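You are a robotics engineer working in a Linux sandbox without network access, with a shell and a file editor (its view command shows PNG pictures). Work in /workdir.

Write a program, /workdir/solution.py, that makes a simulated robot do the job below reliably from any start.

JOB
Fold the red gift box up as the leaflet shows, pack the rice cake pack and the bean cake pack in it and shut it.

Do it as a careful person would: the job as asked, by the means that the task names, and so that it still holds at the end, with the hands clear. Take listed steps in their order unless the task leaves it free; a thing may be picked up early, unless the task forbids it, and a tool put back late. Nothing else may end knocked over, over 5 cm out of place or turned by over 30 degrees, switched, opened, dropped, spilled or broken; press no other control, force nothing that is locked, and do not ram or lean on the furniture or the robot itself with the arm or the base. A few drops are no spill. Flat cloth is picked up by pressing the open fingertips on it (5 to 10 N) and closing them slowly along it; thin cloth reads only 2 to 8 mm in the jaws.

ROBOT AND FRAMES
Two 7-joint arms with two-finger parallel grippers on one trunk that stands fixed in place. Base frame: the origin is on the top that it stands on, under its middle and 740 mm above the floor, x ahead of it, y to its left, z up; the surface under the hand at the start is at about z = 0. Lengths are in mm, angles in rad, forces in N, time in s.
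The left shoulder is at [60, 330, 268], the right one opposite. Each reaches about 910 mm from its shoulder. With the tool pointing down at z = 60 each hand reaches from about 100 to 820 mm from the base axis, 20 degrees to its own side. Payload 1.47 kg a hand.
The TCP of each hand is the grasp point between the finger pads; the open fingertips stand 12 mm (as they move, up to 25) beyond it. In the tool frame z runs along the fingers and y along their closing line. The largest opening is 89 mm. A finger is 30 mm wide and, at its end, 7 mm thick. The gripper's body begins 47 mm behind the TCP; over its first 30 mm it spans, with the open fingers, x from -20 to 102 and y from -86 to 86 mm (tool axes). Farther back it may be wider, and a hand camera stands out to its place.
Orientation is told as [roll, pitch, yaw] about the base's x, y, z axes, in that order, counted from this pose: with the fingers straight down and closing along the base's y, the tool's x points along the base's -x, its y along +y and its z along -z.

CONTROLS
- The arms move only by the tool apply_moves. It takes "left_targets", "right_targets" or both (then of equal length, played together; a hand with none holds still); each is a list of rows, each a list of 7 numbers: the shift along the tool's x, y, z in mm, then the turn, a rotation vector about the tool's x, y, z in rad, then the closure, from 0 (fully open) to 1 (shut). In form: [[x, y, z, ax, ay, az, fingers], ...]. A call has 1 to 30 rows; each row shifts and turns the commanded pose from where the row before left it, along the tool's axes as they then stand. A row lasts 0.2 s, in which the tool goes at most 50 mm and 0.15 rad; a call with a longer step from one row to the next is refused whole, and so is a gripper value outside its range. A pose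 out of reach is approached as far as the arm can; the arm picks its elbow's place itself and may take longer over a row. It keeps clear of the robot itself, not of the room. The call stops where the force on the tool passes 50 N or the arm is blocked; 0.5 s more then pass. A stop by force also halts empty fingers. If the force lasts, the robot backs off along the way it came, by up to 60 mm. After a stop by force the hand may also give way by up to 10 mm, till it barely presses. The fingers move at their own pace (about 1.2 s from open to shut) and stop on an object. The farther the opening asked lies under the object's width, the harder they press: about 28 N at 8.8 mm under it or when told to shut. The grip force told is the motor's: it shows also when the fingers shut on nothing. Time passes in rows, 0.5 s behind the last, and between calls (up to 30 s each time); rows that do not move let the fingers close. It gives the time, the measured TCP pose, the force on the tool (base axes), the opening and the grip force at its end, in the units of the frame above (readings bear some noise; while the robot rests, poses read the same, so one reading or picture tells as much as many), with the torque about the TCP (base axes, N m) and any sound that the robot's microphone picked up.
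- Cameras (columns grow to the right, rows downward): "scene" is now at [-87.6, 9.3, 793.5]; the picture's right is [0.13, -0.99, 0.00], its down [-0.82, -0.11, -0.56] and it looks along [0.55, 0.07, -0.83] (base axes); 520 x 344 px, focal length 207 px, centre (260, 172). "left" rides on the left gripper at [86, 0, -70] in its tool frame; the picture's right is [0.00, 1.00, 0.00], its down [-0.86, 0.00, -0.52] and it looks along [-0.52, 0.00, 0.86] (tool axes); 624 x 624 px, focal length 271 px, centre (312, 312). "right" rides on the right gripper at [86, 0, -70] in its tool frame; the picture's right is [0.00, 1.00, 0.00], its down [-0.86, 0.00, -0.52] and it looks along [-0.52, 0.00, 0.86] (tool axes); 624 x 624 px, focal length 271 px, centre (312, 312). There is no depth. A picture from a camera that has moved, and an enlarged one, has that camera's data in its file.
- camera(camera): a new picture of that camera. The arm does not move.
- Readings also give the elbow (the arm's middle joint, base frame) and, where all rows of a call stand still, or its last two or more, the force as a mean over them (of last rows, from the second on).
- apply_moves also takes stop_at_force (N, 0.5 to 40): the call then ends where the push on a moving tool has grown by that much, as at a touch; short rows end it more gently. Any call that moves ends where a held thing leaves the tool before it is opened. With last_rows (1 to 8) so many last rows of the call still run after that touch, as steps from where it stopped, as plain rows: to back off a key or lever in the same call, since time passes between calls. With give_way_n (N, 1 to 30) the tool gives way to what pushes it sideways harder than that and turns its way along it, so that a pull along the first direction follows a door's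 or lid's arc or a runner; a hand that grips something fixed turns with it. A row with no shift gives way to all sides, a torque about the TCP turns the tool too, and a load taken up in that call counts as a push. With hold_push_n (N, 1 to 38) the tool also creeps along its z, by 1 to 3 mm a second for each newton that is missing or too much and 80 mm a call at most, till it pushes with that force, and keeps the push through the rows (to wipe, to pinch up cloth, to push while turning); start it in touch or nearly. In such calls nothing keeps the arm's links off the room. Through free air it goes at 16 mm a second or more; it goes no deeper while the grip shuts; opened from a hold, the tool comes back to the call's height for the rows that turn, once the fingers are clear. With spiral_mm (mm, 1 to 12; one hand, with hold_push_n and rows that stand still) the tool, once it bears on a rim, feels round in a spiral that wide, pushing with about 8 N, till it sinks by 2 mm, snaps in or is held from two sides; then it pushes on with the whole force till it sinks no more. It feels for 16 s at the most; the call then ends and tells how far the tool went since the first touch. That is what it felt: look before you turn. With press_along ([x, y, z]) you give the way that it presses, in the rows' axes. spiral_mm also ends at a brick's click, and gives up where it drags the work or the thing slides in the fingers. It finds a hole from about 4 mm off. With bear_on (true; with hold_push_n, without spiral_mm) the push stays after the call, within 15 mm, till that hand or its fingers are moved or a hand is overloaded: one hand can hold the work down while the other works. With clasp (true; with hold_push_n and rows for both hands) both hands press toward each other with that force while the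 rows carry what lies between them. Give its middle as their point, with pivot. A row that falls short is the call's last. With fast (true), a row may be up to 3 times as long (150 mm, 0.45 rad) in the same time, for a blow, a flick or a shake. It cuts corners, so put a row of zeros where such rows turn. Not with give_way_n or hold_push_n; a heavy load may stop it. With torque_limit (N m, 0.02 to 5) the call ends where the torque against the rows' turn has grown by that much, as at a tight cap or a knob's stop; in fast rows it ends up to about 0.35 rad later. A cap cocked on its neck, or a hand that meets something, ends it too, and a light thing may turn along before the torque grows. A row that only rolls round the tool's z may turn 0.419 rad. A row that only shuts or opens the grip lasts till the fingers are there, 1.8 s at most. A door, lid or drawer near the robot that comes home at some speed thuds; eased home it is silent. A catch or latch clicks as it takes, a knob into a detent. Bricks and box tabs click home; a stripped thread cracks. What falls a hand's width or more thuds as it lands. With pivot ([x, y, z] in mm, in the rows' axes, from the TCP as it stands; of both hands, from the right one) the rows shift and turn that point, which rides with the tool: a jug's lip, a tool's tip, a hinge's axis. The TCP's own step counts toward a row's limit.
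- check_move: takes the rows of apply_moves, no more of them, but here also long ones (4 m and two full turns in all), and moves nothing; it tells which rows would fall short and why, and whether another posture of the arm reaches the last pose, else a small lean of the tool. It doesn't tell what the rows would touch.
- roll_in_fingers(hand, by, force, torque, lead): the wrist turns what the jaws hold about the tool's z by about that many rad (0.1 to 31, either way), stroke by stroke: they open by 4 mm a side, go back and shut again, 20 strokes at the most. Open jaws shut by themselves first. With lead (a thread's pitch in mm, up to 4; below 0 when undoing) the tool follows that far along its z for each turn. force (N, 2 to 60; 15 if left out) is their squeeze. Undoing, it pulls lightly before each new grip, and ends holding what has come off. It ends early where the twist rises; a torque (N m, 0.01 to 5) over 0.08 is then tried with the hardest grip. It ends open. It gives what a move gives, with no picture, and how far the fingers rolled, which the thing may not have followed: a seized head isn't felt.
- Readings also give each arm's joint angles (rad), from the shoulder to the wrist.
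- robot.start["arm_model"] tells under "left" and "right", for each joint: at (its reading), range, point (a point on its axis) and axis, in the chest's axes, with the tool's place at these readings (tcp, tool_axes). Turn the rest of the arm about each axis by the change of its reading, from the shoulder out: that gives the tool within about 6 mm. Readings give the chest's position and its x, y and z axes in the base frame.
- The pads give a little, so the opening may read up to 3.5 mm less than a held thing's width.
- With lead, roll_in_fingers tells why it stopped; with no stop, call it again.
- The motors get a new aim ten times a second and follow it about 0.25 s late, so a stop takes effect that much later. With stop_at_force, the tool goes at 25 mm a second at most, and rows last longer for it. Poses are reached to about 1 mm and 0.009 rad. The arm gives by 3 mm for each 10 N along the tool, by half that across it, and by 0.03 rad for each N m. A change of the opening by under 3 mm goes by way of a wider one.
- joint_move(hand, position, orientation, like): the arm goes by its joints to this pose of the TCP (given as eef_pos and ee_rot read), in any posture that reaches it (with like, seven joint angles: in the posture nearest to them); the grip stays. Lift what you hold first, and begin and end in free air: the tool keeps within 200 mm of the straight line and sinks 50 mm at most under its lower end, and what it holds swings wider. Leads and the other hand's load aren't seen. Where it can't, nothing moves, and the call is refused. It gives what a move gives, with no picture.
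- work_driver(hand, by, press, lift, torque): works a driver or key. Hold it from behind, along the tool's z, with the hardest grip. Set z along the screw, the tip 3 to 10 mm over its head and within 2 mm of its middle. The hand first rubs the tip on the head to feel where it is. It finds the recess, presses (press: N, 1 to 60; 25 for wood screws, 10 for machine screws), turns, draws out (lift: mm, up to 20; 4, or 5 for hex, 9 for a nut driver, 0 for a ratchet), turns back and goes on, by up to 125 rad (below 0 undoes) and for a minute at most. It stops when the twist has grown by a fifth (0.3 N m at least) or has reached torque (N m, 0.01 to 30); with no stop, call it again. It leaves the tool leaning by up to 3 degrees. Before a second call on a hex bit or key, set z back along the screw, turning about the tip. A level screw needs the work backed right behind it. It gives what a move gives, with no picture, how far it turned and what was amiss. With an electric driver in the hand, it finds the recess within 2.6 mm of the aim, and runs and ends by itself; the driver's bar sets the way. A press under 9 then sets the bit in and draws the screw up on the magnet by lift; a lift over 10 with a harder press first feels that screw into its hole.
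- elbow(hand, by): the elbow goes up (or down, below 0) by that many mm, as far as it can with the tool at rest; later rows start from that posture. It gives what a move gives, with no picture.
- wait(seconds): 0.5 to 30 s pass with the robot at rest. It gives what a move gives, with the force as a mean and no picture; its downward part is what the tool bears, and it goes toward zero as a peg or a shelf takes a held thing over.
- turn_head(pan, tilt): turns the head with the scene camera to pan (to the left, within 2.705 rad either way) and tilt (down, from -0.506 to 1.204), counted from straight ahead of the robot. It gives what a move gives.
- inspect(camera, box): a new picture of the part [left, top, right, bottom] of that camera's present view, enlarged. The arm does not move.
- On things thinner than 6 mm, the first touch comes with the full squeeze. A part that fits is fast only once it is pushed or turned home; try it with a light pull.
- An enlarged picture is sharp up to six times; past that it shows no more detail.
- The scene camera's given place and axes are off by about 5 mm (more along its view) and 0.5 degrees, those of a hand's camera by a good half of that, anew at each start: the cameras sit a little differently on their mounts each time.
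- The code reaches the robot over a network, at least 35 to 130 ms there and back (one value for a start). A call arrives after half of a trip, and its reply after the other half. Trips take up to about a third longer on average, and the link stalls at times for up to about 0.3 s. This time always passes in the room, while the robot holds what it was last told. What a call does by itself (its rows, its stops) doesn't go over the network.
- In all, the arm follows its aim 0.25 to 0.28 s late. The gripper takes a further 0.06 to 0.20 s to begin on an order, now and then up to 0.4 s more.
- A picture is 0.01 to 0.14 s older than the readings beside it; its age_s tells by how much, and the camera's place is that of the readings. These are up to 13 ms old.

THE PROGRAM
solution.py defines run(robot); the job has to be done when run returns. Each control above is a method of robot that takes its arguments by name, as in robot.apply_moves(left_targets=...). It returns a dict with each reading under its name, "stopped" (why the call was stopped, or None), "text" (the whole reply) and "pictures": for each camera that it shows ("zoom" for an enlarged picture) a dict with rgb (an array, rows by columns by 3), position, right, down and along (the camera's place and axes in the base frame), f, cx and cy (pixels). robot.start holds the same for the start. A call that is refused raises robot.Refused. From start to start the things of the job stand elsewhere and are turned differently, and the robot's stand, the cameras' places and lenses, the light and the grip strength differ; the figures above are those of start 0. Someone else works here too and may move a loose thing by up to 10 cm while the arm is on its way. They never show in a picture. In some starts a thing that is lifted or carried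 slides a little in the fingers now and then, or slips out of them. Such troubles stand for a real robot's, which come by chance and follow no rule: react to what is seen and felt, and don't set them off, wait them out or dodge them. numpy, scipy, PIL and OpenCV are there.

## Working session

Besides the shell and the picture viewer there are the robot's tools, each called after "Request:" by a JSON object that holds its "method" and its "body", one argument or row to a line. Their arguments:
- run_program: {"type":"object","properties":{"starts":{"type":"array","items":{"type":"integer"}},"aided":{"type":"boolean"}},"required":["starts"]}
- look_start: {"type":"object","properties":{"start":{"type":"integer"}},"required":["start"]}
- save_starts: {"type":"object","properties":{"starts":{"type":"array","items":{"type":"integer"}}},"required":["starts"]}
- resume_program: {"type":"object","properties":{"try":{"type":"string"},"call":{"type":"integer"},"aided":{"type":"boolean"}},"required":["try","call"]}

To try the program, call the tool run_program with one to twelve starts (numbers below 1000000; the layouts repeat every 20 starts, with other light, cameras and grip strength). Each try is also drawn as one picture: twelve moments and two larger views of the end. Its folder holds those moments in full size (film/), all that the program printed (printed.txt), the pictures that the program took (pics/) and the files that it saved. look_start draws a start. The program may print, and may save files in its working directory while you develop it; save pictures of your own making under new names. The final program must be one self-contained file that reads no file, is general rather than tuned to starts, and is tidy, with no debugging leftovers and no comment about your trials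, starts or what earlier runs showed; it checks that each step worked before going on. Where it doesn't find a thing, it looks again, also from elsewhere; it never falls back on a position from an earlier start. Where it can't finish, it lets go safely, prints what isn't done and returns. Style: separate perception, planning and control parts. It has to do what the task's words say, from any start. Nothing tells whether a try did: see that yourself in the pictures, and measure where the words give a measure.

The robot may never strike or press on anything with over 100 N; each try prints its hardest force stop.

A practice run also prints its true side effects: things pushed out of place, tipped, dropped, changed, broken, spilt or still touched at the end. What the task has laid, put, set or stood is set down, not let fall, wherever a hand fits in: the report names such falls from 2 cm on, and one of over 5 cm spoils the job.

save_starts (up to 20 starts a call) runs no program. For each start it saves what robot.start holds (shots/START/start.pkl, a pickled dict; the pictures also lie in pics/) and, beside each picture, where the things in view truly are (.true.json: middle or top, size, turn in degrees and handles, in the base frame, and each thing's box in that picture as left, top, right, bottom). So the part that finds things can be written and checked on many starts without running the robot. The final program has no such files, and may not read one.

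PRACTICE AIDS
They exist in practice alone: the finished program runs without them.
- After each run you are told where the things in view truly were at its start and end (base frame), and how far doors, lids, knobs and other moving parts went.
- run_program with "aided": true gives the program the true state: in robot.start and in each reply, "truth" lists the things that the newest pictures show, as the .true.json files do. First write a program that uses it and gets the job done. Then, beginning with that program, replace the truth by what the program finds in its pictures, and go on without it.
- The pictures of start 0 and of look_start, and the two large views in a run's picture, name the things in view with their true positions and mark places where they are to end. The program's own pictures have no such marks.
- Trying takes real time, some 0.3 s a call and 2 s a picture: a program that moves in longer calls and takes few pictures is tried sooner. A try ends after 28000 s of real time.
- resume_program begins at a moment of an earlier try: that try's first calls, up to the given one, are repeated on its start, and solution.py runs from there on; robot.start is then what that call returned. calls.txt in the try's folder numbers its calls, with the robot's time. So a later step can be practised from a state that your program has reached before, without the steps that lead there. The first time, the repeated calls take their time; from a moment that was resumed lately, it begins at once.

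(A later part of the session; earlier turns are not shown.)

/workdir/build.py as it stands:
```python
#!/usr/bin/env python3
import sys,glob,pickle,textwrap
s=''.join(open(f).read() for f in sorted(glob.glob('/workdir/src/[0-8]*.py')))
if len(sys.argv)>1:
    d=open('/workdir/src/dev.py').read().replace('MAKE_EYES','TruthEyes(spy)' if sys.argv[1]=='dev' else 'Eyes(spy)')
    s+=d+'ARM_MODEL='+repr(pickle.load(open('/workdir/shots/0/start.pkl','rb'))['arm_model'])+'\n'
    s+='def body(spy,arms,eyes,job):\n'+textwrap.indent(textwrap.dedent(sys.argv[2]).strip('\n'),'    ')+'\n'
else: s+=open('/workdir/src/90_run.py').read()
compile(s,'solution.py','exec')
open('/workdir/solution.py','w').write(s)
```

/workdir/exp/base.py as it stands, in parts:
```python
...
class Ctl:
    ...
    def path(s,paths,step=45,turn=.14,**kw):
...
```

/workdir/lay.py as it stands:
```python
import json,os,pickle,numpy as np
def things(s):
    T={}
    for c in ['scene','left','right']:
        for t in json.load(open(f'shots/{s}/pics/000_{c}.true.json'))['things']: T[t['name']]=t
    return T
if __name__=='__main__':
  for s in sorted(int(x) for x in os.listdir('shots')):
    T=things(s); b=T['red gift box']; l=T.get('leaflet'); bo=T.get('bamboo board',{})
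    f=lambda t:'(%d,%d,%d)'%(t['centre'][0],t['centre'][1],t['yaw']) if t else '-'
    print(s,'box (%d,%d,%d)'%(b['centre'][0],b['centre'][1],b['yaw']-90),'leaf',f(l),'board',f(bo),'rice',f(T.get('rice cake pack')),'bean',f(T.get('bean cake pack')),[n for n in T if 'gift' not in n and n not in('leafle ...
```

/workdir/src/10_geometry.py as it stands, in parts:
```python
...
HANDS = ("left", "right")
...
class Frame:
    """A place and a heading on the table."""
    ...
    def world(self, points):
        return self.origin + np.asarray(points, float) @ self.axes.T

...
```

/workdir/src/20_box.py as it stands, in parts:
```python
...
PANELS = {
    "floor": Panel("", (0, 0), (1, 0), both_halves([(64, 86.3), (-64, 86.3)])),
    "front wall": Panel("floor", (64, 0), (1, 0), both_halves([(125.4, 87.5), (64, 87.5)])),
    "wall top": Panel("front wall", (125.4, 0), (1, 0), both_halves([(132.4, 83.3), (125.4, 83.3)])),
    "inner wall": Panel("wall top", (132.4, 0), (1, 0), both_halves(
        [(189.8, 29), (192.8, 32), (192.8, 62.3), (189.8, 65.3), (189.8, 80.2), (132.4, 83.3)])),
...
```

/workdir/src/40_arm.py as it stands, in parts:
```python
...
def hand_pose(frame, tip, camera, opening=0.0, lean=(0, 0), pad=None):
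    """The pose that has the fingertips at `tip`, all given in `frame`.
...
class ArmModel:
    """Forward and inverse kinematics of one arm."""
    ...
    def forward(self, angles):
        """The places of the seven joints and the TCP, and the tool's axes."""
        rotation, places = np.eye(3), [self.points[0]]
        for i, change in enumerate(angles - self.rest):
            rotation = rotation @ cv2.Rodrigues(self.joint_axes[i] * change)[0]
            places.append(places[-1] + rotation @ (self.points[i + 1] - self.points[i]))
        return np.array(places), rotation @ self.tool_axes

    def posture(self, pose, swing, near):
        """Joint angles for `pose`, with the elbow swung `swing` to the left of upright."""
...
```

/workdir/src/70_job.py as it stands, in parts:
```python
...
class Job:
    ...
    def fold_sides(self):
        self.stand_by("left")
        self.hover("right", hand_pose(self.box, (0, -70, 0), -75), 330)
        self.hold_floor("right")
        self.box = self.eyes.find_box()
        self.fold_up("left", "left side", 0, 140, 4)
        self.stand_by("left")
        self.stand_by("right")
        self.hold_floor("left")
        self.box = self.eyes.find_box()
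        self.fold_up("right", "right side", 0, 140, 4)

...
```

```bash
cd /workdir && ./lg
```

```text
/workdir/runs/015_start19
1 1 rise L 414,328,343 w89 F0,0,0 box=472,248,2,y2,t0
2 2 rise R 587,-96,342 w89 F0,0,0 
3 3 rise R 588,-96,363 w89 F1,0,-1 
4 7 hover R 582,-48,374 w89 F0,0,0 
5 9 hover R 582,-48,374 w0 F1,-1,0 
6 13 hover L 507,399,212 w89 F0,-1,-1 
FAILED it found no way there; nothing moved
```

```bash
cd /workdir && python3 - <<'E'
from PIL import Image
ims=[]
for s in [4,12,17,5,6,14]:
    im=Image.open(f'shots/{s}/pics/000_scene.png').crop((120,90,400,330)).resize((560,480),Image.LANCZOS); ims.append(im)
W=Image.new('RGB',(560*3,960))
for i,im in enumerate(ims): W.paste(im,(560*(i%3),480*(i//3)))
W.save('v/m.png')
import pickle
for s in [0,4,12,17,5,6,14]:
    d=pickle.load(open(f'shots/{s}/start.pkl','rb')); print(s,d['chest position'],d['arm_model']['left']['point'][0],d['arm_model']['right']['point'][0])
print(d['arm_model']['right'])
E
```

```text
0 [0.1, -0.1, 268.1] [60.0, 330.0, 0.0] [60.0, -330.0, 0.0]
4 [0.0, -0.1, 268.0] [60.0, 330.0, 0.0] [60.0, -330.0, 0.0]
12 [0.1, -0.1, 268.0] [60.0, 330.0, 0.0] [60.0, -330.0, 0.0]
17 [0.1, 0.1, 268.2] [60.0, 330.0, 0.0] [60.0, -330.0, 0.0]
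5 [0.1, 0.0, 268.0] [60.0, 330.0, 0.0] [60.0, -330.0, 0.0]
6 [0.0, 0.1, 267.9] [60.0, 330.0, 0.0] [60.0, -330.0, 0.0]
14 [-0.1, 0.1, 268.0] [60.0, 330.0, 0.0] [60.0, -330.0, 0.0]
{'at': [1.28683, -0.90338, -0.84648, 2.16595, -0.63146, 1.65475, -2.52636], 'range': [[-3.05433, 3.05433], [-2.02458, 2.05949], [-3.05433, 3.05433], [-0.05236, 3.15905], [-3.05433, 3.05433], [-1.65806, 3.10669], [-3.05433, 3.05433]], 'point': [[60.0, -330.0, 0.0], [60.0, -330.0, 0.0], [-4.5, -550.9, 181.4], [39.3, -541.3, 208.7], [340.2, -384.7, 299.8], [340.2, -384.7, 299.8], [402.3, -340.9, 202.8]], 'axis': [[0.0, 0.0, 1.0], [-0.96, 0.2801, 0.0], [-0.22, -0.7539, 0.619], [-0.5062, 0.6307, 0.5883], [0.8139, 0.5749, 0.0839], [-0.577, 0.8168, -0.0001], [0.0001, 0.0, -1.0]], 'slides': [False, False, False, False, False, False, False], 'tcp': [402.3, -340.9, 53.0], 'tool_axes': [[-1.0, 0.0002, -0.0001], [0.0002, 1.0, 0.0], [0.0001, 0.0, -1.0]]}
```

View /workdir/v/m.png

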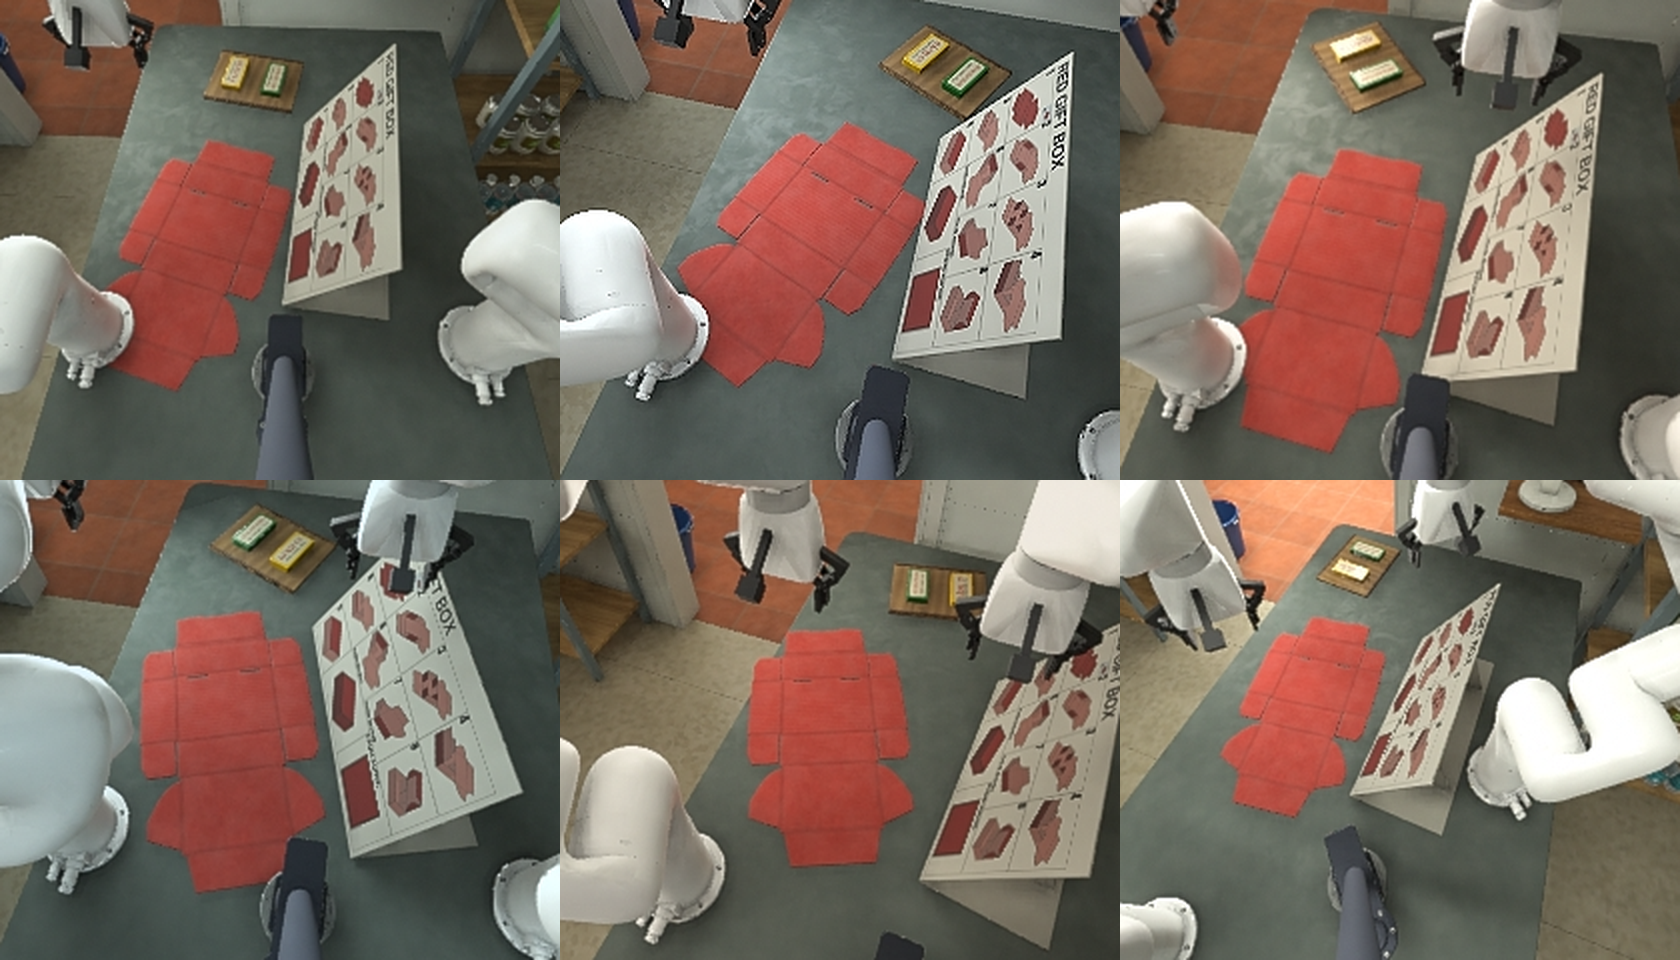

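```bash
cd /workdir && cat > off.py <<'E'
import glob,pickle,numpy as np
exec(''.join(open(f).read() for f in sorted(glob.glob('/workdir/src/[0-8]*.py'))))
np.set_printoptions(suppress=True,linewidth=200,precision=2)
def start(s): return pickle.load(open(f'/workdir/shots/{s}/start.pkl','rb'))
D=start(0); M={h:ArmModel(D['arm_model'][h],np.array(D['chest position'])) for h in HANDS}
E
python3 - <<'E'
from off import *
d=start(19); q=np.array(d['right_joint angles']); print(q, d['left_joint angles'])
box=Frame(472,248,2)
for p in [hand_pose(box,(100,-300,350),0),hand_pose(box,(0,-70,330),-75),hand_pose(box,(0,-52,130),-75,0,(0,-10)),hand_pose(box,(0,-52,0),-75,0,(0,-10))]:
    q=M['right'].posture(p,0,q); P,A=M['right'].forward(q); print(q,P[7]-p.place,P[3],P[4],P[6])
E
cat runs/015_start19/calls.txt | cut -c1-300
```

```text
[ 0.26  0.36  0.2   1.5  -0.07  1.29 -2.68] [1.422, -0.949, -0.913, 2.149, -0.703, 1.67, -2.449]
[ 0.49  0.51  0.    0.93 -0.    1.7   0.46] [-0. -0. -0.] [ 225.82 -240.72  498.63] [515.5  -84.52 621.16] [582.41 -48.43 524.16]
[ 0.89  0.87  0.01  0.4  -0.01  1.84  2.16] [-5.95 -7.31 -5.45] [ 222.92 -130.41  417.14] [415.08 105.15 592.94] [465.14 166.69 498.62]
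[0.85 0.64 0.02 1.39 0.13 0.98 2.08] [0. 0. 0.] [ 202.62 -165.73  471.24] [422.53  95.06 387.87] [474.78 165.78 301.51]
[0.85 0.83 0.03 1.47 0.15 0.72 2.04] [0. 0. 0.] [ 224.73 -140.23  427.61] [420.47  97.09 258.23] [474.77 165.78 171.51]
1 0.8 s apply_moves
2 2.0 s apply_moves
3 2.9 s apply_moves
4 7.3 s joint_move
5 9.3 s apply_moves
6 13.2 s joint_move
```

```bash
cd /workdir && python3 - <<'E'
s=open('src/70_job.py').read()
s=s.replace('hand_pose(self.box, (0, -70, 0), -75), 330)','hand_pose(self.box, (-40, -130, 0), -75), 310)')
open('src/70_job.py','w').write(s)
E
./build.py dev "
job.clear_hands()
job.fold_sides()
snap(spy)
job.fold_ears()
snap(spy)
"
```

```text
(no output)
```

Request:
{"method": "run_program", "body": {
  "starts": [19],
  "aided": true
}}

```text
start 19: the program ran to its end; ended at 93 s after 50 calls; force stops 1, the hardest at 50 N; side effects: gift is still touched; gift left side is still touched; gift left back ear is still touched; picture: runs/016_start19/film.png
truly, at the start (base frame, mm): red gift box middle [472.0, 248.0, 2.0], turned 92.0 degrees; rice cake pack middle [766.0, 24.0, 17.0], turned 154.0 degrees; red gift box inside top [470.0, 248.0, 3.0], turned 92.0 degrees; bean cake pack middle [722.0, -65.0, 17.0], turned 154.0 degrees; leaflet middle [367.0, -73.0, 133.0], turned -173.0 degrees; bamboo board middle [744.0, -21.0, 6.0], turned 154.0 degrees; red gift box right back ear middle [378.0, 362.0, 2.0], turned to 0.0 degrees (shut 90.0, open 0.0); red gift box right side middle [468.0, 365.0, 2.0], turned to -0.0 degrees (shut 90.0, open 0.0); red gift box back wall middle [377.0, 245.0, 2.0], turned to -0.0 degrees (shut 90.0, open 0.0); red gift box right lid wing middle [282.0, 346.0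, 2.0], turned to 0.0 degrees (shut 90.0, open 0.0); red gift box right front ear middle [559.0, 367.0, 2.0], turned to -0.0 degrees (shut 90.0, open 0.0); red gift box left front ear middle [565.0, 133.0, 2.0], turned to -0.0 degrees (shut 90.0, open 0.0); red gift box lid middle [288.0, 242.0, 2.0], turned to -0.0 degrees (shut 90.0, open 0.0); red gift box front wall middle [567.0, 250.0, 2.0], turned to -0.0 degrees (shut 90.0, open 0.0); red gift box left side middle [475.0, 130.0, 2.0], turned to -0.0 degrees (shut 90.0, open 0.0); red gift box wall top middle [600.0, 251.0, 2.0], turned to 0.0 degrees (shut 90.0, open 0.0)
truly, at the end (base frame, mm): red gift box middle [473.0, 255.0, 2.0], turned 89.0 degrees; rice cake pack middle [766.0, 24.0, 17.0], turned 154.0 degrees; red gift box inside top [472.0, 256.0, 3.0], turned 89.0 degrees; bean cake pack middle [722.0, -65.0, 17.0], turned 154.0 degrees; red gift box right side middle [474.0, 348.0, 32.0], turned to 78.2 degrees (shut 90.0, open 0.0); red gift box left back ear middle [383.0, 185.0, 28.0], turned to 1.2 degrees (shut 90.0, open 0.0); red gift box left side middle [473.0, 183.0, 29.0], turned to 118.2 degrees (shut 90.0, open 0.0); red gift box right front ear middle [564.0, 348.0, 31.0], turned to -0.9 degrees (shut 90.0, open 0.0); red gift box right back ear middle [384.0, 350.0, 31.0], turned to -0.9 degrees (shut 90.0, open 0.0); red gift box back wall middle [379.0, 256.0, 2.0], turned to 0.0 degrees (shut 90.0, open 0.0); red gift box front wall middle [568.0, 255.0, 2.0], turned to 0.2 degrees (shut 90.0, open 0.0); red gift box left lid wing middle [285.0, 153.0, 2.0], turned to 0.2 degrees (shut 90.0, open 0.0); red gift box wall top middle [602.0, 254.0, 2.0], turned to 1.1 degrees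 (shut 90.0, open 0.0); red gift box left front ear middle [563.0, 183.0, 28.0], turned to 0.4 degrees (shut 90.0, open 0.0); red gift box lid middle [289.0, 257.0, 2.0], turned to -0.0 degrees (shut 90.0, open 0.0); red gift box inner wall middle [635.0, 254.0, 3.0], turned to -0.0 degrees (shut 90.0, open 0.0)
truly, parts that move: red gift box right back ear turns from 90 (shut) to 0 (open) degrees: 0 at the start, -4.5 to 0 on the way, -0.9 at the end; red gift box right side turns from 90 (shut) to 0 (open) degrees: -0 at the start, -0 to 137 on the way, 78.2 at the end; red gift box back wall turns from 90 (shut) to 0 (open) degrees: -0 at the start, -0 to 0.2 on the way, 0 at the end; red gift box right lid wing turns from 90 (shut) to 0 (open) degrees: 0 at the start, 0 to 0 on the way, 0 at the end; red gift box right front ear turns from 90 (shut) to 0 (open) degrees: -0 at the start, -4.6 to -0 on the way, -0.9 at the end; red gift box left front ear turns from 90 (shut) to 0 (open) degrees: -0 at the start, -4.3 to 1.4 on the way, 0.4 at the end; red gift box lid turns from 90 (shut) to 0 (open) degrees: -0 at the start, -0.1 to -0 on the way, -0 at the end; red gift box front wall turns from 90 (shut) to 0 (open) degrees: -0 at the start, -0 to 0.2 on the way, 0.2 at the end
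FAILED the right hand did not get through: stopped in row 11 (left hand): the force on the tool passed its limit at 50 N (the readings are from after the stop); the commanded pose is now the measured one
50 {'beL': -1, 'sL': 78, 'bw': 0, 'wL': 0, 'feL': -1, 'feR': 0, 'lid': 0, 'fw': 0, 'sR': 118, 'wt': 1, 'beR': 1, 'iw': 0, 'wR': 0, 'box': '473,255,2,y-1,t0'}
```

```bash
cd /workdir && ./lg
```

```text
/workdir/runs/016_start19
1 1 rise L 414,328,343 w89 F0,0,0 box=472,248,2,y2,t0
2 2 rise R 587,-96,342 w89 F0,0,0 
3 3 rise R 589,-96,363 w89 F1,0,-1 
4 7 hover R 582,-48,374 w89 F0,0,0 
5 9 hover R 582,-48,374 w0 F1,-1,0 
6 13 hover L 507,400,212 w89 F0,0,0 
7 16 hover R 437,117,335 w0 F0,0,1 
8 17 hover R 474,191,154 w0 F-1,-1,0 
9 19 hold_down R 473,190,36 w0 F0,-1,0 
10 20 hold_down R 475,194,29 w0 F-5,-5,18 box=473,249,2,y2,t0
11 22 hover L 470,351,142 w89 F0,0,1 
12 23 prise_up L 470,360,27 w89 F-1,0,1 
13 24 prise_up L 469,353,15 w89 F0,0,-1 
14 25 prise_up L 470,353,16 w89 F0,4,-1 
15 26 prise_up L 470,352,16 w89 F-1,6,-1 
16 27 prise_up L 470,352,15 w89 F-1,9,1 
17 29 prise_up L 471,329,63 w89 F-3,6,2 sL=52 box=474,248,2,y2,t0
18 31 fold_up L 469,356,22 w89 F0,-1,1 sL=22
19 35 fold_up L 472,295,64 w29 F0,3,4 beL=-3 sL=137 feL=-3 box=474,249,2,y2,t0
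20 39 fold_up L 471,295,64 w29 F1,2,3 beL=-4 feL=-5
21 41 fold_up L 469,368,82 w29 F0,0,-1 beL=-1 sL=78 feL=-1
22 43 rise L 469,370,222 w29 F0,-1,0 
23 44 hover L 508,400,226 w29 F-1,0,0 
24 46 rise R 474,191,226 w0 F1,0,1 box=474,248,2,y2,t0
25 48 hover R 518,100,224 w0 F0,0,1 
26 50 hover L 471,305,154 w29 F0,0,0 
27 51 hover L 471,305,154 w0 F1,0,0 
28 52 hold_down L 471,306,37 w0 F0,0,0 
29 54 hold_down L 471,306,28 w0 F-12,0,32 
30 55 hover R 478,146,143 w0 F0,0,0 
31 57 hover R 478,146,142 w89 F0,0,-1 
32 59 prise_up R 479,137,25 w89 F0,0,1 box=475,247,2,y2,t0
33 60 prise_up R 477,143,16 w89 F-1,-2,2 
34 61 prise_up R 478,144,16 w89 F-2,-5,4 
35 62 prise_up R 478,144,16 w89 F-2,-9,4 box=475,248,2,y2,t0
36 65 prise_up R 478,166,62 w89 F0,-6,3 sR=49 box=476,248,1,y2,t0
37 67 fold_up R 478,141,23 w89 F0,0,0 sR=20 box=476,248,2,y2,t0
38 70 fold_up R 476,203,65 w29 F-1,-2,4 feR=-2 sR=136 beR=-2 box=476,248,1,y2,t0
39 74 fold_up R 476,203,65 w29 F0,-2,4 feR=-4 sR=137 beR=-4
40 76 fold_up R 479,130,83 w29 F1,-1,-1 feR=-1 sR=78 beR=-1 box=477,248,2,y2,t0
41 camera scene 
42 inspect scene 
43 78 rise R 478,130,104 w29 F0,-1,-1 
44 79 fold_ear R 582,116,60 w24 F0,0,-1 
45 82 fold_ear R 510,174,60 w24 F0,-1,0 feR=0 sR=132 wt=1
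46 85 fold_ear R 510,174,60 w24 F-1,-1,-1 sR=133
47 87 fold_ear R 574,176,63 w24 F0,-1,1 sR=132
48 88 rise R 574,176,106 w24 F0,0,1 feR=1 sR=78 the right upper arm leant on something, up to 14 N
49 90 fold_ear R 386,109,62 w24 F0,0,-1 
50 93 fold_ear R 409,169,61 w24 F-1,-2,0 feR=0 sR=118 beR=1 box=473,255,2,y-1,t0 stops so far: 1, the hardest at 50 N stopped in row 11 (left hand): the force on the tool passed its limit at 50 N (the readings are from after the stop); the commanded pose is now the measured one
FAILED the right hand did not get through: stopped in row 11 (left hand): the force on the tool passed its limit at 50 N (the readings are from after the stop); the commanded pose is now the measured one
```

View /workdir/runs/016_start19/film.png

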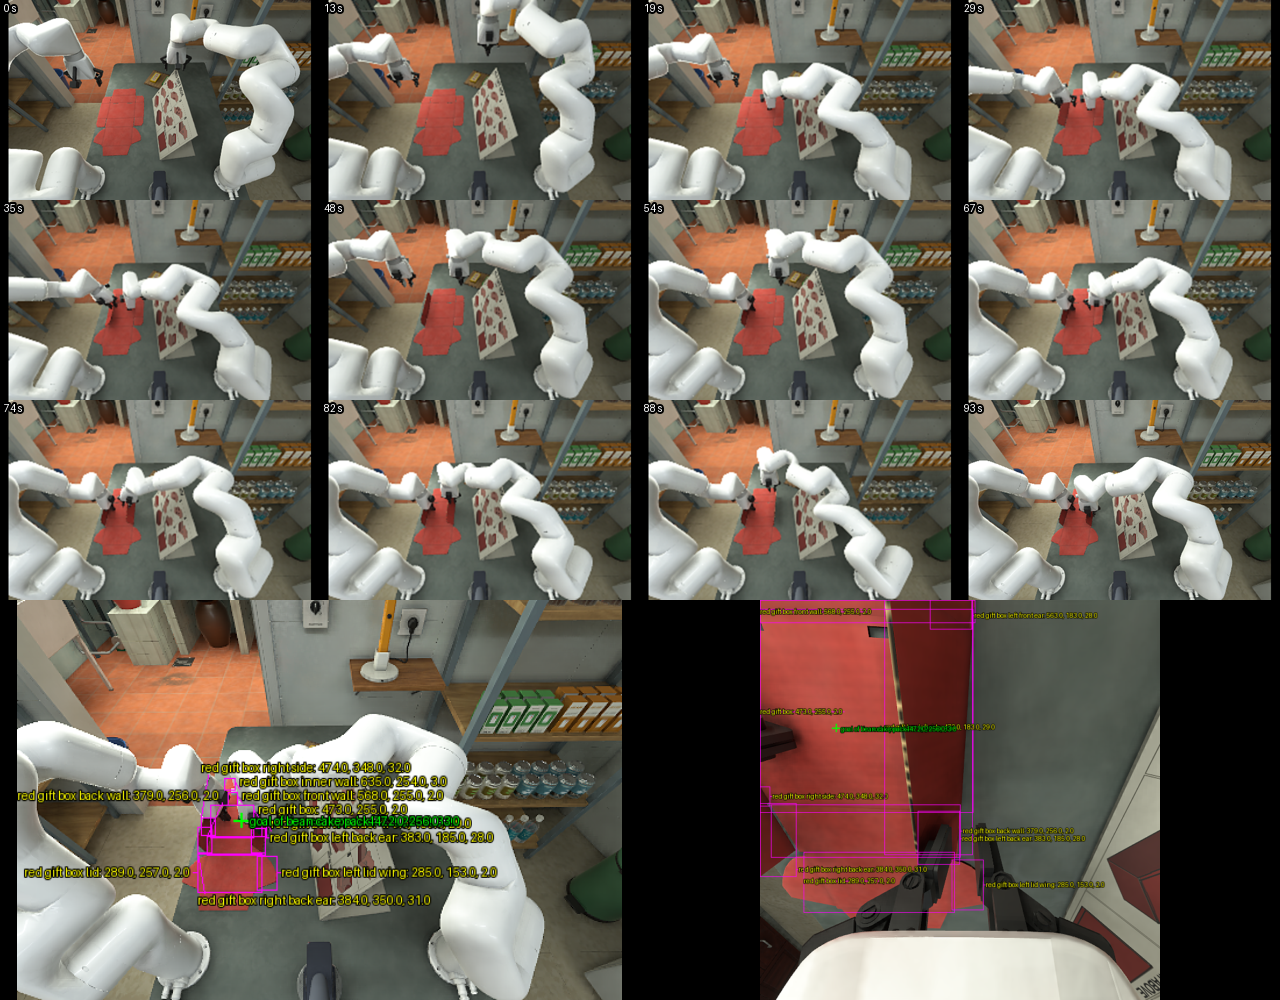

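```bash
cd /workdir && ./build.py dev "
p=arms.aim['right']; print(p.place,arms.aim['left'].place,arms.force('left'))
print(spy.r.check_move(right_targets=[[0,40,0,0,0,0,.7],[-10,20,0,0,0,0,.7],[-20,0,0,0,0,0,.7],[-20,0,0,0,0,0,.7],[-20,0,0,0,0,0,.7]])['text'][:600])
for d in [(0,20,0),(0,20,0),(8,18,0),(10,0,0),(10,0,0),(10,0,0),(10,0,0)]:
    arms.move('right',arms.aim['right'].moved(vec(*d)))
    print(arms.pose('right').place,np.round(arms.joints('right')*57.3),arms.force('right'),arms.pose('left').place,np.round(arms.joints('left')*57.3),arms.force('left'))
"
```

```text
(no output)
```

Request:
{"method": "resume_program", "body": {
  "try": "016_start19",
  "call": 49,
  "aided": true
}}

```text
start 19: the program ran to its end; ended at 95 s after 6 calls; force stops 1, the hardest at 50 N; side effects: gift is still touched; gift left back ear is still touched; picture: runs/017_start19/film.png
truly, at the start (base frame, mm): red gift box middle [472.0, 248.0, 2.0], turned 92.0 degrees; rice cake pack middle [766.0, 24.0, 17.0], turned 154.0 degrees; red gift box inside top [470.0, 248.0, 3.0], turned 92.0 degrees; bean cake pack middle [722.0, -65.0, 17.0], turned 154.0 degrees; leaflet middle [367.0, -73.0, 133.0], turned -173.0 degrees; bamboo board middle [744.0, -21.0, 6.0], turned 154.0 degrees; red gift box right back ear middle [378.0, 362.0, 2.0], turned to 0.0 degrees (shut 90.0, open 0.0); red gift box right side middle [468.0, 365.0, 2.0], turned to -0.0 degrees (shut 90.0, open 0.0); red gift box back wall middle [377.0, 245.0, 2.0], turned to -0.0 degrees (shut 90.0, open 0.0); red gift box right lid wing middle [282.0, 346.0, 2.0], turned to 0.0 degrees (shut 90.0, open 0.0); red gift box right front ear middle [559.0, 367.0, 2.0],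 turned to -0.0 degrees (shut 90.0, open 0.0); red gift box left front ear middle [565.0, 133.0, 2.0], turned to -0.0 degrees (shut 90.0, open 0.0); red gift box lid middle [288.0, 242.0, 2.0], turned to -0.0 degrees (shut 90.0, open 0.0); red gift box front wall middle [567.0, 250.0, 2.0], turned to -0.0 degrees (shut 90.0, open 0.0); red gift box left side middle [475.0, 130.0, 2.0], turned to -0.0 degrees (shut 90.0, open 0.0); red gift box wall top middle [600.0, 251.0, 2.0], turned to 0.0 degrees (shut 90.0, open 0.0)
truly, at the end (base frame, mm): red gift box middle [478.0, 255.0, 2.0], turned 91.0 degrees; rice cake pack middle [766.0, 24.0, 17.0], turned 154.0 degrees; red gift box inside top [476.0, 255.0, 3.0], turned 91.0 degrees; bean cake pack middle [722.0, -65.0, 17.0], turned 154.0 degrees; red gift box right side middle [476.0, 347.0, 32.0], turned to 78.2 degrees (shut 90.0, open 0.0); red gift box left back ear middle [389.0, 181.0, 28.0], turned to 1.8 degrees (shut 90.0, open 0.0); red gift box left side middle [479.0, 182.0, 29.0], turned to 116.9 degrees (shut 90.0, open 0.0); red gift box right back ear middle [386.0, 346.0, 31.0], turned to -0.9 degrees (shut 90.0, open 0.0); red gift box right front ear middle [566.0, 349.0, 31.0], turned to -0.9 degrees (shut 90.0, open 0.0); red gift box back wall middle [383.0, 253.0, 2.0], turned to 0.0 degrees (shut 90.0, open 0.0); red gift box front wall middle [572.0, 256.0, 2.0], turned to 0.3 degrees (shut 90.0, open 0.0); red gift box left lid wing middle [292.0, 147.0, 2.0], turned to 0.2 degrees (shut 90.0, open 0.0); red gift box wall top middle [606.0, 257.0, 2.0], turned to 1.1 degrees (shut 90.0, open 0.0); red gift box left front ear middle [569.0, 184.0, 29.0], turned to 0.2 degrees (shut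 90.0, open 0.0); red gift box lid middle [293.0, 251.0, 2.0], turned to -0.0 degrees (shut 90.0, open 0.0); red gift box inner wall middle [640.0, 258.0, 3.0], turned to -0.0 degrees (shut 90.0, open 0.0)
truly, parts that move: red gift box right back ear turns from 90 (shut) to 0 (open) degrees: 0 at the start, -4.5 to 0 on the way, -0.9 at the end; red gift box right side turns from 90 (shut) to 0 (open) degrees: -0 at the start, -0 to 137 on the way, 78.2 at the end; red gift box back wall turns from 90 (shut) to 0 (open) degrees: -0 at the start, -2.7 to 0.2 on the way, 0 at the end; red gift box right lid wing turns from 90 (shut) to 0 (open) degrees: 0 at the start, 0 to 0 on the way, 0 at the end; red gift box right front ear turns from 90 (shut) to 0 (open) degrees: -0 at the start, -4.6 to -0 on the way, -0.9 at the end; red gift box left front ear turns from 90 (shut) to 0 (open) degrees: -0 at the start, -4.3 to 1.4 on the way, 0.2 at the end; red gift box lid turns from 90 (shut) to 0 (open) degrees: -0 at the start, -0.1 to 2 on the way, -0 at the end; red gift box front wall turns from 90 (shut) to 0 (open) degrees: -0 at the start, -0 to 0.9 on the way, 0.3 at the end
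[385.2 108.9  62. ] [474.1 306.3  28.7] [-5.6  2.3 28.5]
every row is in reach
[385.  129.1  61.2] [ 52.  30.   3. 106.  -2.  45.  54.] [-0.7 -0.9 -0.2] [474.2 306.3  28.7] [ 122.  -22. -125.  141.  -19.   27.   89.] [-6.3  2.  28.8]
[385.1 148.2  60.2] [ 53.  32.   3. 101.  -2.  47.  55.] [-0.1 -4.1  1.1] [474.2 306.3  28.9] [ 122.  -22. -125.  141.  -19.   27.   89.] [-5.9  1.  29.8]
[391.3 165.3  59.6] [54. 36.  3. 96. -2. 49. 56.] [-4.2 -4.7  0.1] [474.1 306.3  29.6] [ 122.  -21. -125.  141.  -18.   28.   89.] [-6.   1.7 31.9]
[401.1 167.3  60.7] [53. 37.  3. 94. -2. 50. 55.] [-2.8 -4.4  0.9] [474.1 306.3  29.6] [ 122.  -22. -125.  141.  -18.   28.   89.] [-5.7  2.1 30.2]
FAILED the right hand did not get through: stopped in row 1 (left hand): the force on the tool passed its limit at 50 N (the readings are from after the stop); the commanded pose is now the measured one
5 {'sL': 78, 'beR': 2, 'beL': -1, 'feL': -1, 'sR': 117, 'bw': 0, 'wR': 0, 'fw': 0, 'wt': 1, 'lid': 0, 'iw': 0, 'feR': 0, 'box': '478,255,2,y1,t0'}
```

```bash
cd /workdir && ./lg
```

```text
/workdir/runs/017_start19
1 91 body R 385,129,61 w24 F-1,-1,0 sL=78 beR=3 beL=-1 feL=-1 sR=86 wt=1 feR=1 box=477,248,2,y2,t0
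2 92 body R 385,148,60 w24 F0,-4,1 beR=9 sR=103
3 93 body R 391,165,60 w24 F-4,-5,0 sR=114 bw=-3 fw=1 lid=2 box=477,248,2,y2,t1
4 94 body R 401,167,61 w25 F-3,-4,1 beR=8 sR=116 feR=0
5 95 body R 412,168,60 w24 F1,0,1 beR=2 sR=117 bw=0 fw=0 lid=0 box=478,255,2,y1,t0 stops so far: 1, the hardest at 50 N stopped in row 1 (left hand): the force on the tool passed its limit at 50 N (the readings are from after the stop); the commanded pose is now the measured one
FAILED the right hand did not get through: stopped in row 1 (left hand): the force on the tool passed its limit at 50 N (the readings are from after the stop); the commanded pose is now the measured one
```

```bash
cd /workdir && ./build.py dev "
for d in [(0,20,0),(0,20,0),(8,18,0),(10,0,0),(2,0,0),(2,0,0),(2,0,0),(2,0,0),(2,0,0),(2,0,0),(2,0,0),(4,0,0)]:
  try:
    arms.move('right',arms.aim['right'].moved(vec(*d)))
  finally:
    print(arms.pose('right').place,arms.force('right'),arms.pose('left').place,np.round(arms.joints('left')*57.3),arms.force('left'))
"
```

```text
(no output)
```

Request:
{"method": "resume_program", "body": {
  "try": "016_start19",
  "call": 49,
  "aided": true
}}

```text
start 19: the program ran to its end; ended at 100 s after 12 calls; force stops 0; side effects: gift is still touched; gift left side is still touched; picture: runs/018_start19/film.png
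truly, at the start (base frame, mm): red gift box middle [472.0, 248.0, 2.0], turned 92.0 degrees; rice cake pack middle [766.0, 24.0, 17.0], turned 154.0 degrees; red gift box inside top [470.0, 248.0, 3.0], turned 92.0 degrees; bean cake pack middle [722.0, -65.0, 17.0], turned 154.0 degrees; leaflet middle [367.0, -73.0, 133.0], turned -173.0 degrees; bamboo board middle [744.0, -21.0, 6.0], turned 154.0 degrees; red gift box right back ear middle [378.0, 362.0, 2.0], turned to 0.0 degrees (shut 90.0, open 0.0); red gift box right side middle [468.0, 365.0, 2.0], turned to -0.0 degrees (shut 90.0, open 0.0); red gift box back wall middle [377.0, 245.0, 2.0], turned to -0.0 degrees (shut 90.0, open 0.0); red gift box right lid wing middle [282.0, 346.0, 2.0], turned to 0.0 degrees (shut 90.0, open 0.0); red gift box right front ear middle [559.0, 367.0, 2.0], turned to -0.0 degrees (shut 90.0, open 0.0); red gift box left front ear middle [565.0, 133.0, 2.0], turned to -0.0 degrees (shut 90.0, open 0.0); red gift box lid middle [288.0, 242.0, 2.0], turned to -0.0 degrees (shut 90.0, open 0.0); red gift box front wall middle [567.0, 250.0, 2.0], turned to -0.0 degrees (shut 90.0, open 0.0); red gift box left side middle [475.0, 130.0, 2.0], turned to -0.0 degrees (shut 90.0, open 0.0); red gift box wall top middle [600.0, 251.0, 2.0], turned to 0.0 degrees (shut 90.0, open 0.0)
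truly, at the end (base frame, mm): red gift box middle [478.0, 248.0, 2.0], turned 92.0 degrees; rice cake pack middle [766.0, 24.0, 17.0], turned 154.0 degrees; red gift box inside top [476.0, 248.0, 3.0], turned 92.0 degrees; bean cake pack middle [722.0, -65.0, 17.0], turned 154.0 degrees; red gift box right side middle [475.0, 341.0, 32.0], turned to 78.4 degrees (shut 90.0, open 0.0); red gift box left back ear middle [389.0, 178.0, 25.0], turned to 0.3 degrees (shut 90.0, open 0.0); red gift box left side middle [479.0, 180.0, 26.0], turned to 128.0 degrees (shut 90.0, open 0.0); red gift box right back ear middle [385.0, 339.0, 31.0], turned to -0.9 degrees (shut 90.0, open 0.0); red gift box right front ear middle [565.0, 344.0, 31.0], turned to -0.9 degrees (shut 90.0, open 0.0); red gift box back wall middle [383.0, 245.0, 2.0], turned to 0.1 degrees (shut 90.0, open 0.0); red gift box front wall middle [572.0, 251.0, 2.0], turned to 0.3 degrees (shut 90.0, open 0.0); red gift box left lid wing middle [293.0, 139.0, 2.0], turned to 0.3 degrees (shut 90.0, open 0.0); red gift box wall top middle [606.0, 252.0, 2.0], turned to 1.2 degrees (shut 90.0, open 0.0); red gift box left front ear middle [570.0, 183.0, 26.0], turned to -0.0 degrees (shut 90.0, open 0.0); red gift box lid middle [293.0, 243.0, 2.0], turned to 0.2 degrees (shut 90.0, open 0.0); red gift box inner wall middle [640.0, 253.0, 3.0], turned to -0.0 degrees (shut 90.0, open 0.0)
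truly, parts that move: red gift box right back ear turns from 90 (shut) to 0 (open) degrees: 0 at the start, -0.9 to 0 on the way, -0.9 at the end; red gift box right side turns from 90 (shut) to 0 (open) degrees: -0 at the start, -0 to 78.5 on the way, 78.4 at the end; red gift box back wall turns from 90 (shut) to 0 (open) degrees: -0 at the start, -2.6 to 0.2 on the way, 0.1 at the end; red gift box right lid wing turns from 90 (shut) to 0 (open) degrees: 0 at the start, 0 to 0 on the way, 0 at the end; red gift box right front ear turns from 90 (shut) to 0 (open) degrees: -0 at the start, -0.9 to -0 on the way, -0.9 at the end; red gift box left front ear turns from 90 (shut) to 0 (open) degrees: -0 at the start, -0 to 1.3 on the way, -0 at the end; red gift box lid turns from 90 (shut) to 0 (open) degrees: -0 at the start, -0.1 to 1.9 on the way, 0.2 at the end; red gift box front wall turns from 90 (shut) to 0 (open) degrees: -0 at the start, -0 to 0.9 on the way, 0.3 at the end
[385.6 128.9  61.3] [-0.7 -0.8 -0.4] [474.2 306.3  28.7] [ 122.  -22. -125.  141.  -19.   27.   89.] [-6.2  1.7 28.1]
[384.8 148.3  60.1] [-0.3 -4.   1.1] [474.2 306.3  28.9] [ 122.  -22. -125.  141.  -19.   27.   89.] [-5.4  0.8 28.9]
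[392.  165.2  60. ] [-3.9 -4.4  0. ] [474.1 306.3  29.6] [ 122.  -22. -125.  141.  -18.   28.   89.] [-5.8  1.9 31.7]
[401.8 166.8  60.3] [-3.6 -4.4  1.6] [474.2 306.3  29.5] [ 122.  -22. -125.  141.  -18.   27.   89.] [-6.3  2.  30.7]
[403.2 167.1  60.2] [-2.3 -4.1  1.9] [474.2 306.4  29.5] [ 122.  -22. -125.  141.  -18.   27.   89.] [-5.9  1.7 31.1]
[405.  167.1  60.2] [-3.  -4.1  0.9] [474.2 306.4  29.5] [ 122.  -22. -125.  141.  -18.   27.   89.] [-5.4  1.3 30.7]
[406.3 166.8  60.6] [-3.3 -3.7  1.3] [474.3 306.4  29.5] [ 122.  -22. -125.  141.  -18.   27.   89.] [-5.7  2.5 30.5]
[410.2 167.3  60.7] [ 0.  -1.7  0.7] [474.2 306.5  28.6] [ 122.  -22. -125.  141.  -19.   27.   89.] [-5.4  1.5 29. ]
[412.4 166.1  60.9] [-0.8 -0.9  1.1] [474.2 306.5  28.6] [ 122.  -22. -125.  141.  -19.   27.   89.] [-5.7  1.9 27.9]
[414.7 167.   61.1] [-0.6 -2.2  0.5] [474.3 306.5  28.6] [ 122.  -22. -125.  141.  -19.   27.   89.] [-4.7  0.8 28.1]
[416.8 167.   61.9] [-0.4 -0.5  1. ] [474.3 306.5  28.6] [ 122.  -22. -125.  141.  -19.   27.   89.] [-5.9  1.4 28. ]
[420.1 166.6  62.5] [ 0.2 -0.5  1.2] [474.3 306.5  28.6] [ 122.  -22. -125.  141.  -19.   27.   89.] [-4.5  1.6 28.6]
12 {'sL': 78, 'beR': 0, 'beL': -1, 'feL': -1, 'sR': 128, 'bw': 0, 'wR': 0, 'fw': 0, 'wt': 1, 'lid': 0, 'iw': 0, 'feR': 0, 'box': '478,248,2,y2,t0'}
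```

```bash
cd /workdir && ./lg
```

```text
/workdir/runs/018_start19
1 91 body R 386,129,61 w24 F-1,-1,0 sL=78 beR=3 beL=-1 feL=-1 sR=86 wt=1 feR=1 box=477,248,2,y2,t0
2 92 body R 385,148,60 w24 F0,-4,1 beR=9 sR=103
3 93 body R 392,165,60 w24 F-4,-4,0 beR=8 sR=114 bw=-3 fw=1 lid=2 box=477,248,2,y2,t1
4 93 body R 402,167,60 w25 F-4,-4,2 sR=115 bw=-2 feR=0
5 94 body R 403,167,60 w25 F-2,-4,2 sR=116
6 95 body R 405,167,60 w24 F-3,-4,1 beR=7 sR=117
7 96 body R 406,167,61 w24 F-3,-4,1 
8 96 body R 410,167,61 w24 F0,-2,1 beR=1 sR=121 bw=0 lid=0 box=477,248,2,y2,t0
9 97 body R 412,166,61 w24 F-1,-1,1 sR=126 fw=0
10 98 body R 415,167,61 w24 F-1,-2,0 beR=0 sR=129
11 99 body R 417,167,62 w24 F0,0,1 
12 100 body R 420,167,62 w24 F0,0,1 sR=128 box=478,248,2,y2,t0
```

```bash
cd /workdir && cat > /tmp/a.py <<'E'
import sys; sys.path.insert(0,'/workdir')
from off import *
from lay import things
import os
img=np.full((4*420,5*400,3),255,np.uint8)
def rect(c,yaw,a,b): return Frame(c[0],c[1],yaw).world([(a,b,0),(-a,b,0),(-a,-b,0),(a,-b,0)])
for k,s in enumerate(sorted(int(x) for x in os.listdir('shots'))):
    T=things(s); b=T['red gift box']; box=Frame(*b['centre'][:2],b['yaw']-90)
    px=lambda P:np.int32(np.c_[(k%5)*400+220-P[:,1]*.4,(k//5)*420+385-P[:,0]*.4])
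    r,g=T['rice cake pack'],T['bean cake pack']; c=(np.array(r['centre'])+g['centre'])/2
    for p in PANELS.values(): cv2.polylines(img,[px(box.world(np.c_[p.outline,p.outline[:,0]*0]))],True,(0,0,255))
    cv2.polylines(img,[px(rect(c,r['yaw'],85,110))],True,(0,100,150),2)
    for t in(r,g): cv2.polylines(img,[px(rect(t['centre'],t['yaw'],50,24))],True,(0,150,0))
    if 'leaflet' in T: cv2.polylines(img,[px(rect(T['leaflet']['centre'],T['leaflet']['yaw'],210,96.5))],True,(0,0,0),2)
    for q in[(60,330,0),(60,-330,0),(0,0,0)]: cv2.circle(img,tuple(int(x) for x in px(np.array([q]))[0]),24,(90,90,90),2)
    if s!=14: cv2.polylines(img,[px(np.array([(0,395,0),(950,395,0)]))],False,(200,100,0))
    cv2.putText(img,str(s),((k%5)*400+5,(k//5)*420+30),0,.9,(0,0,0),2)
cv2.imwrite('v/lay.png',img)
E
python3 /tmp/a.py
```

```text
(no output)
```

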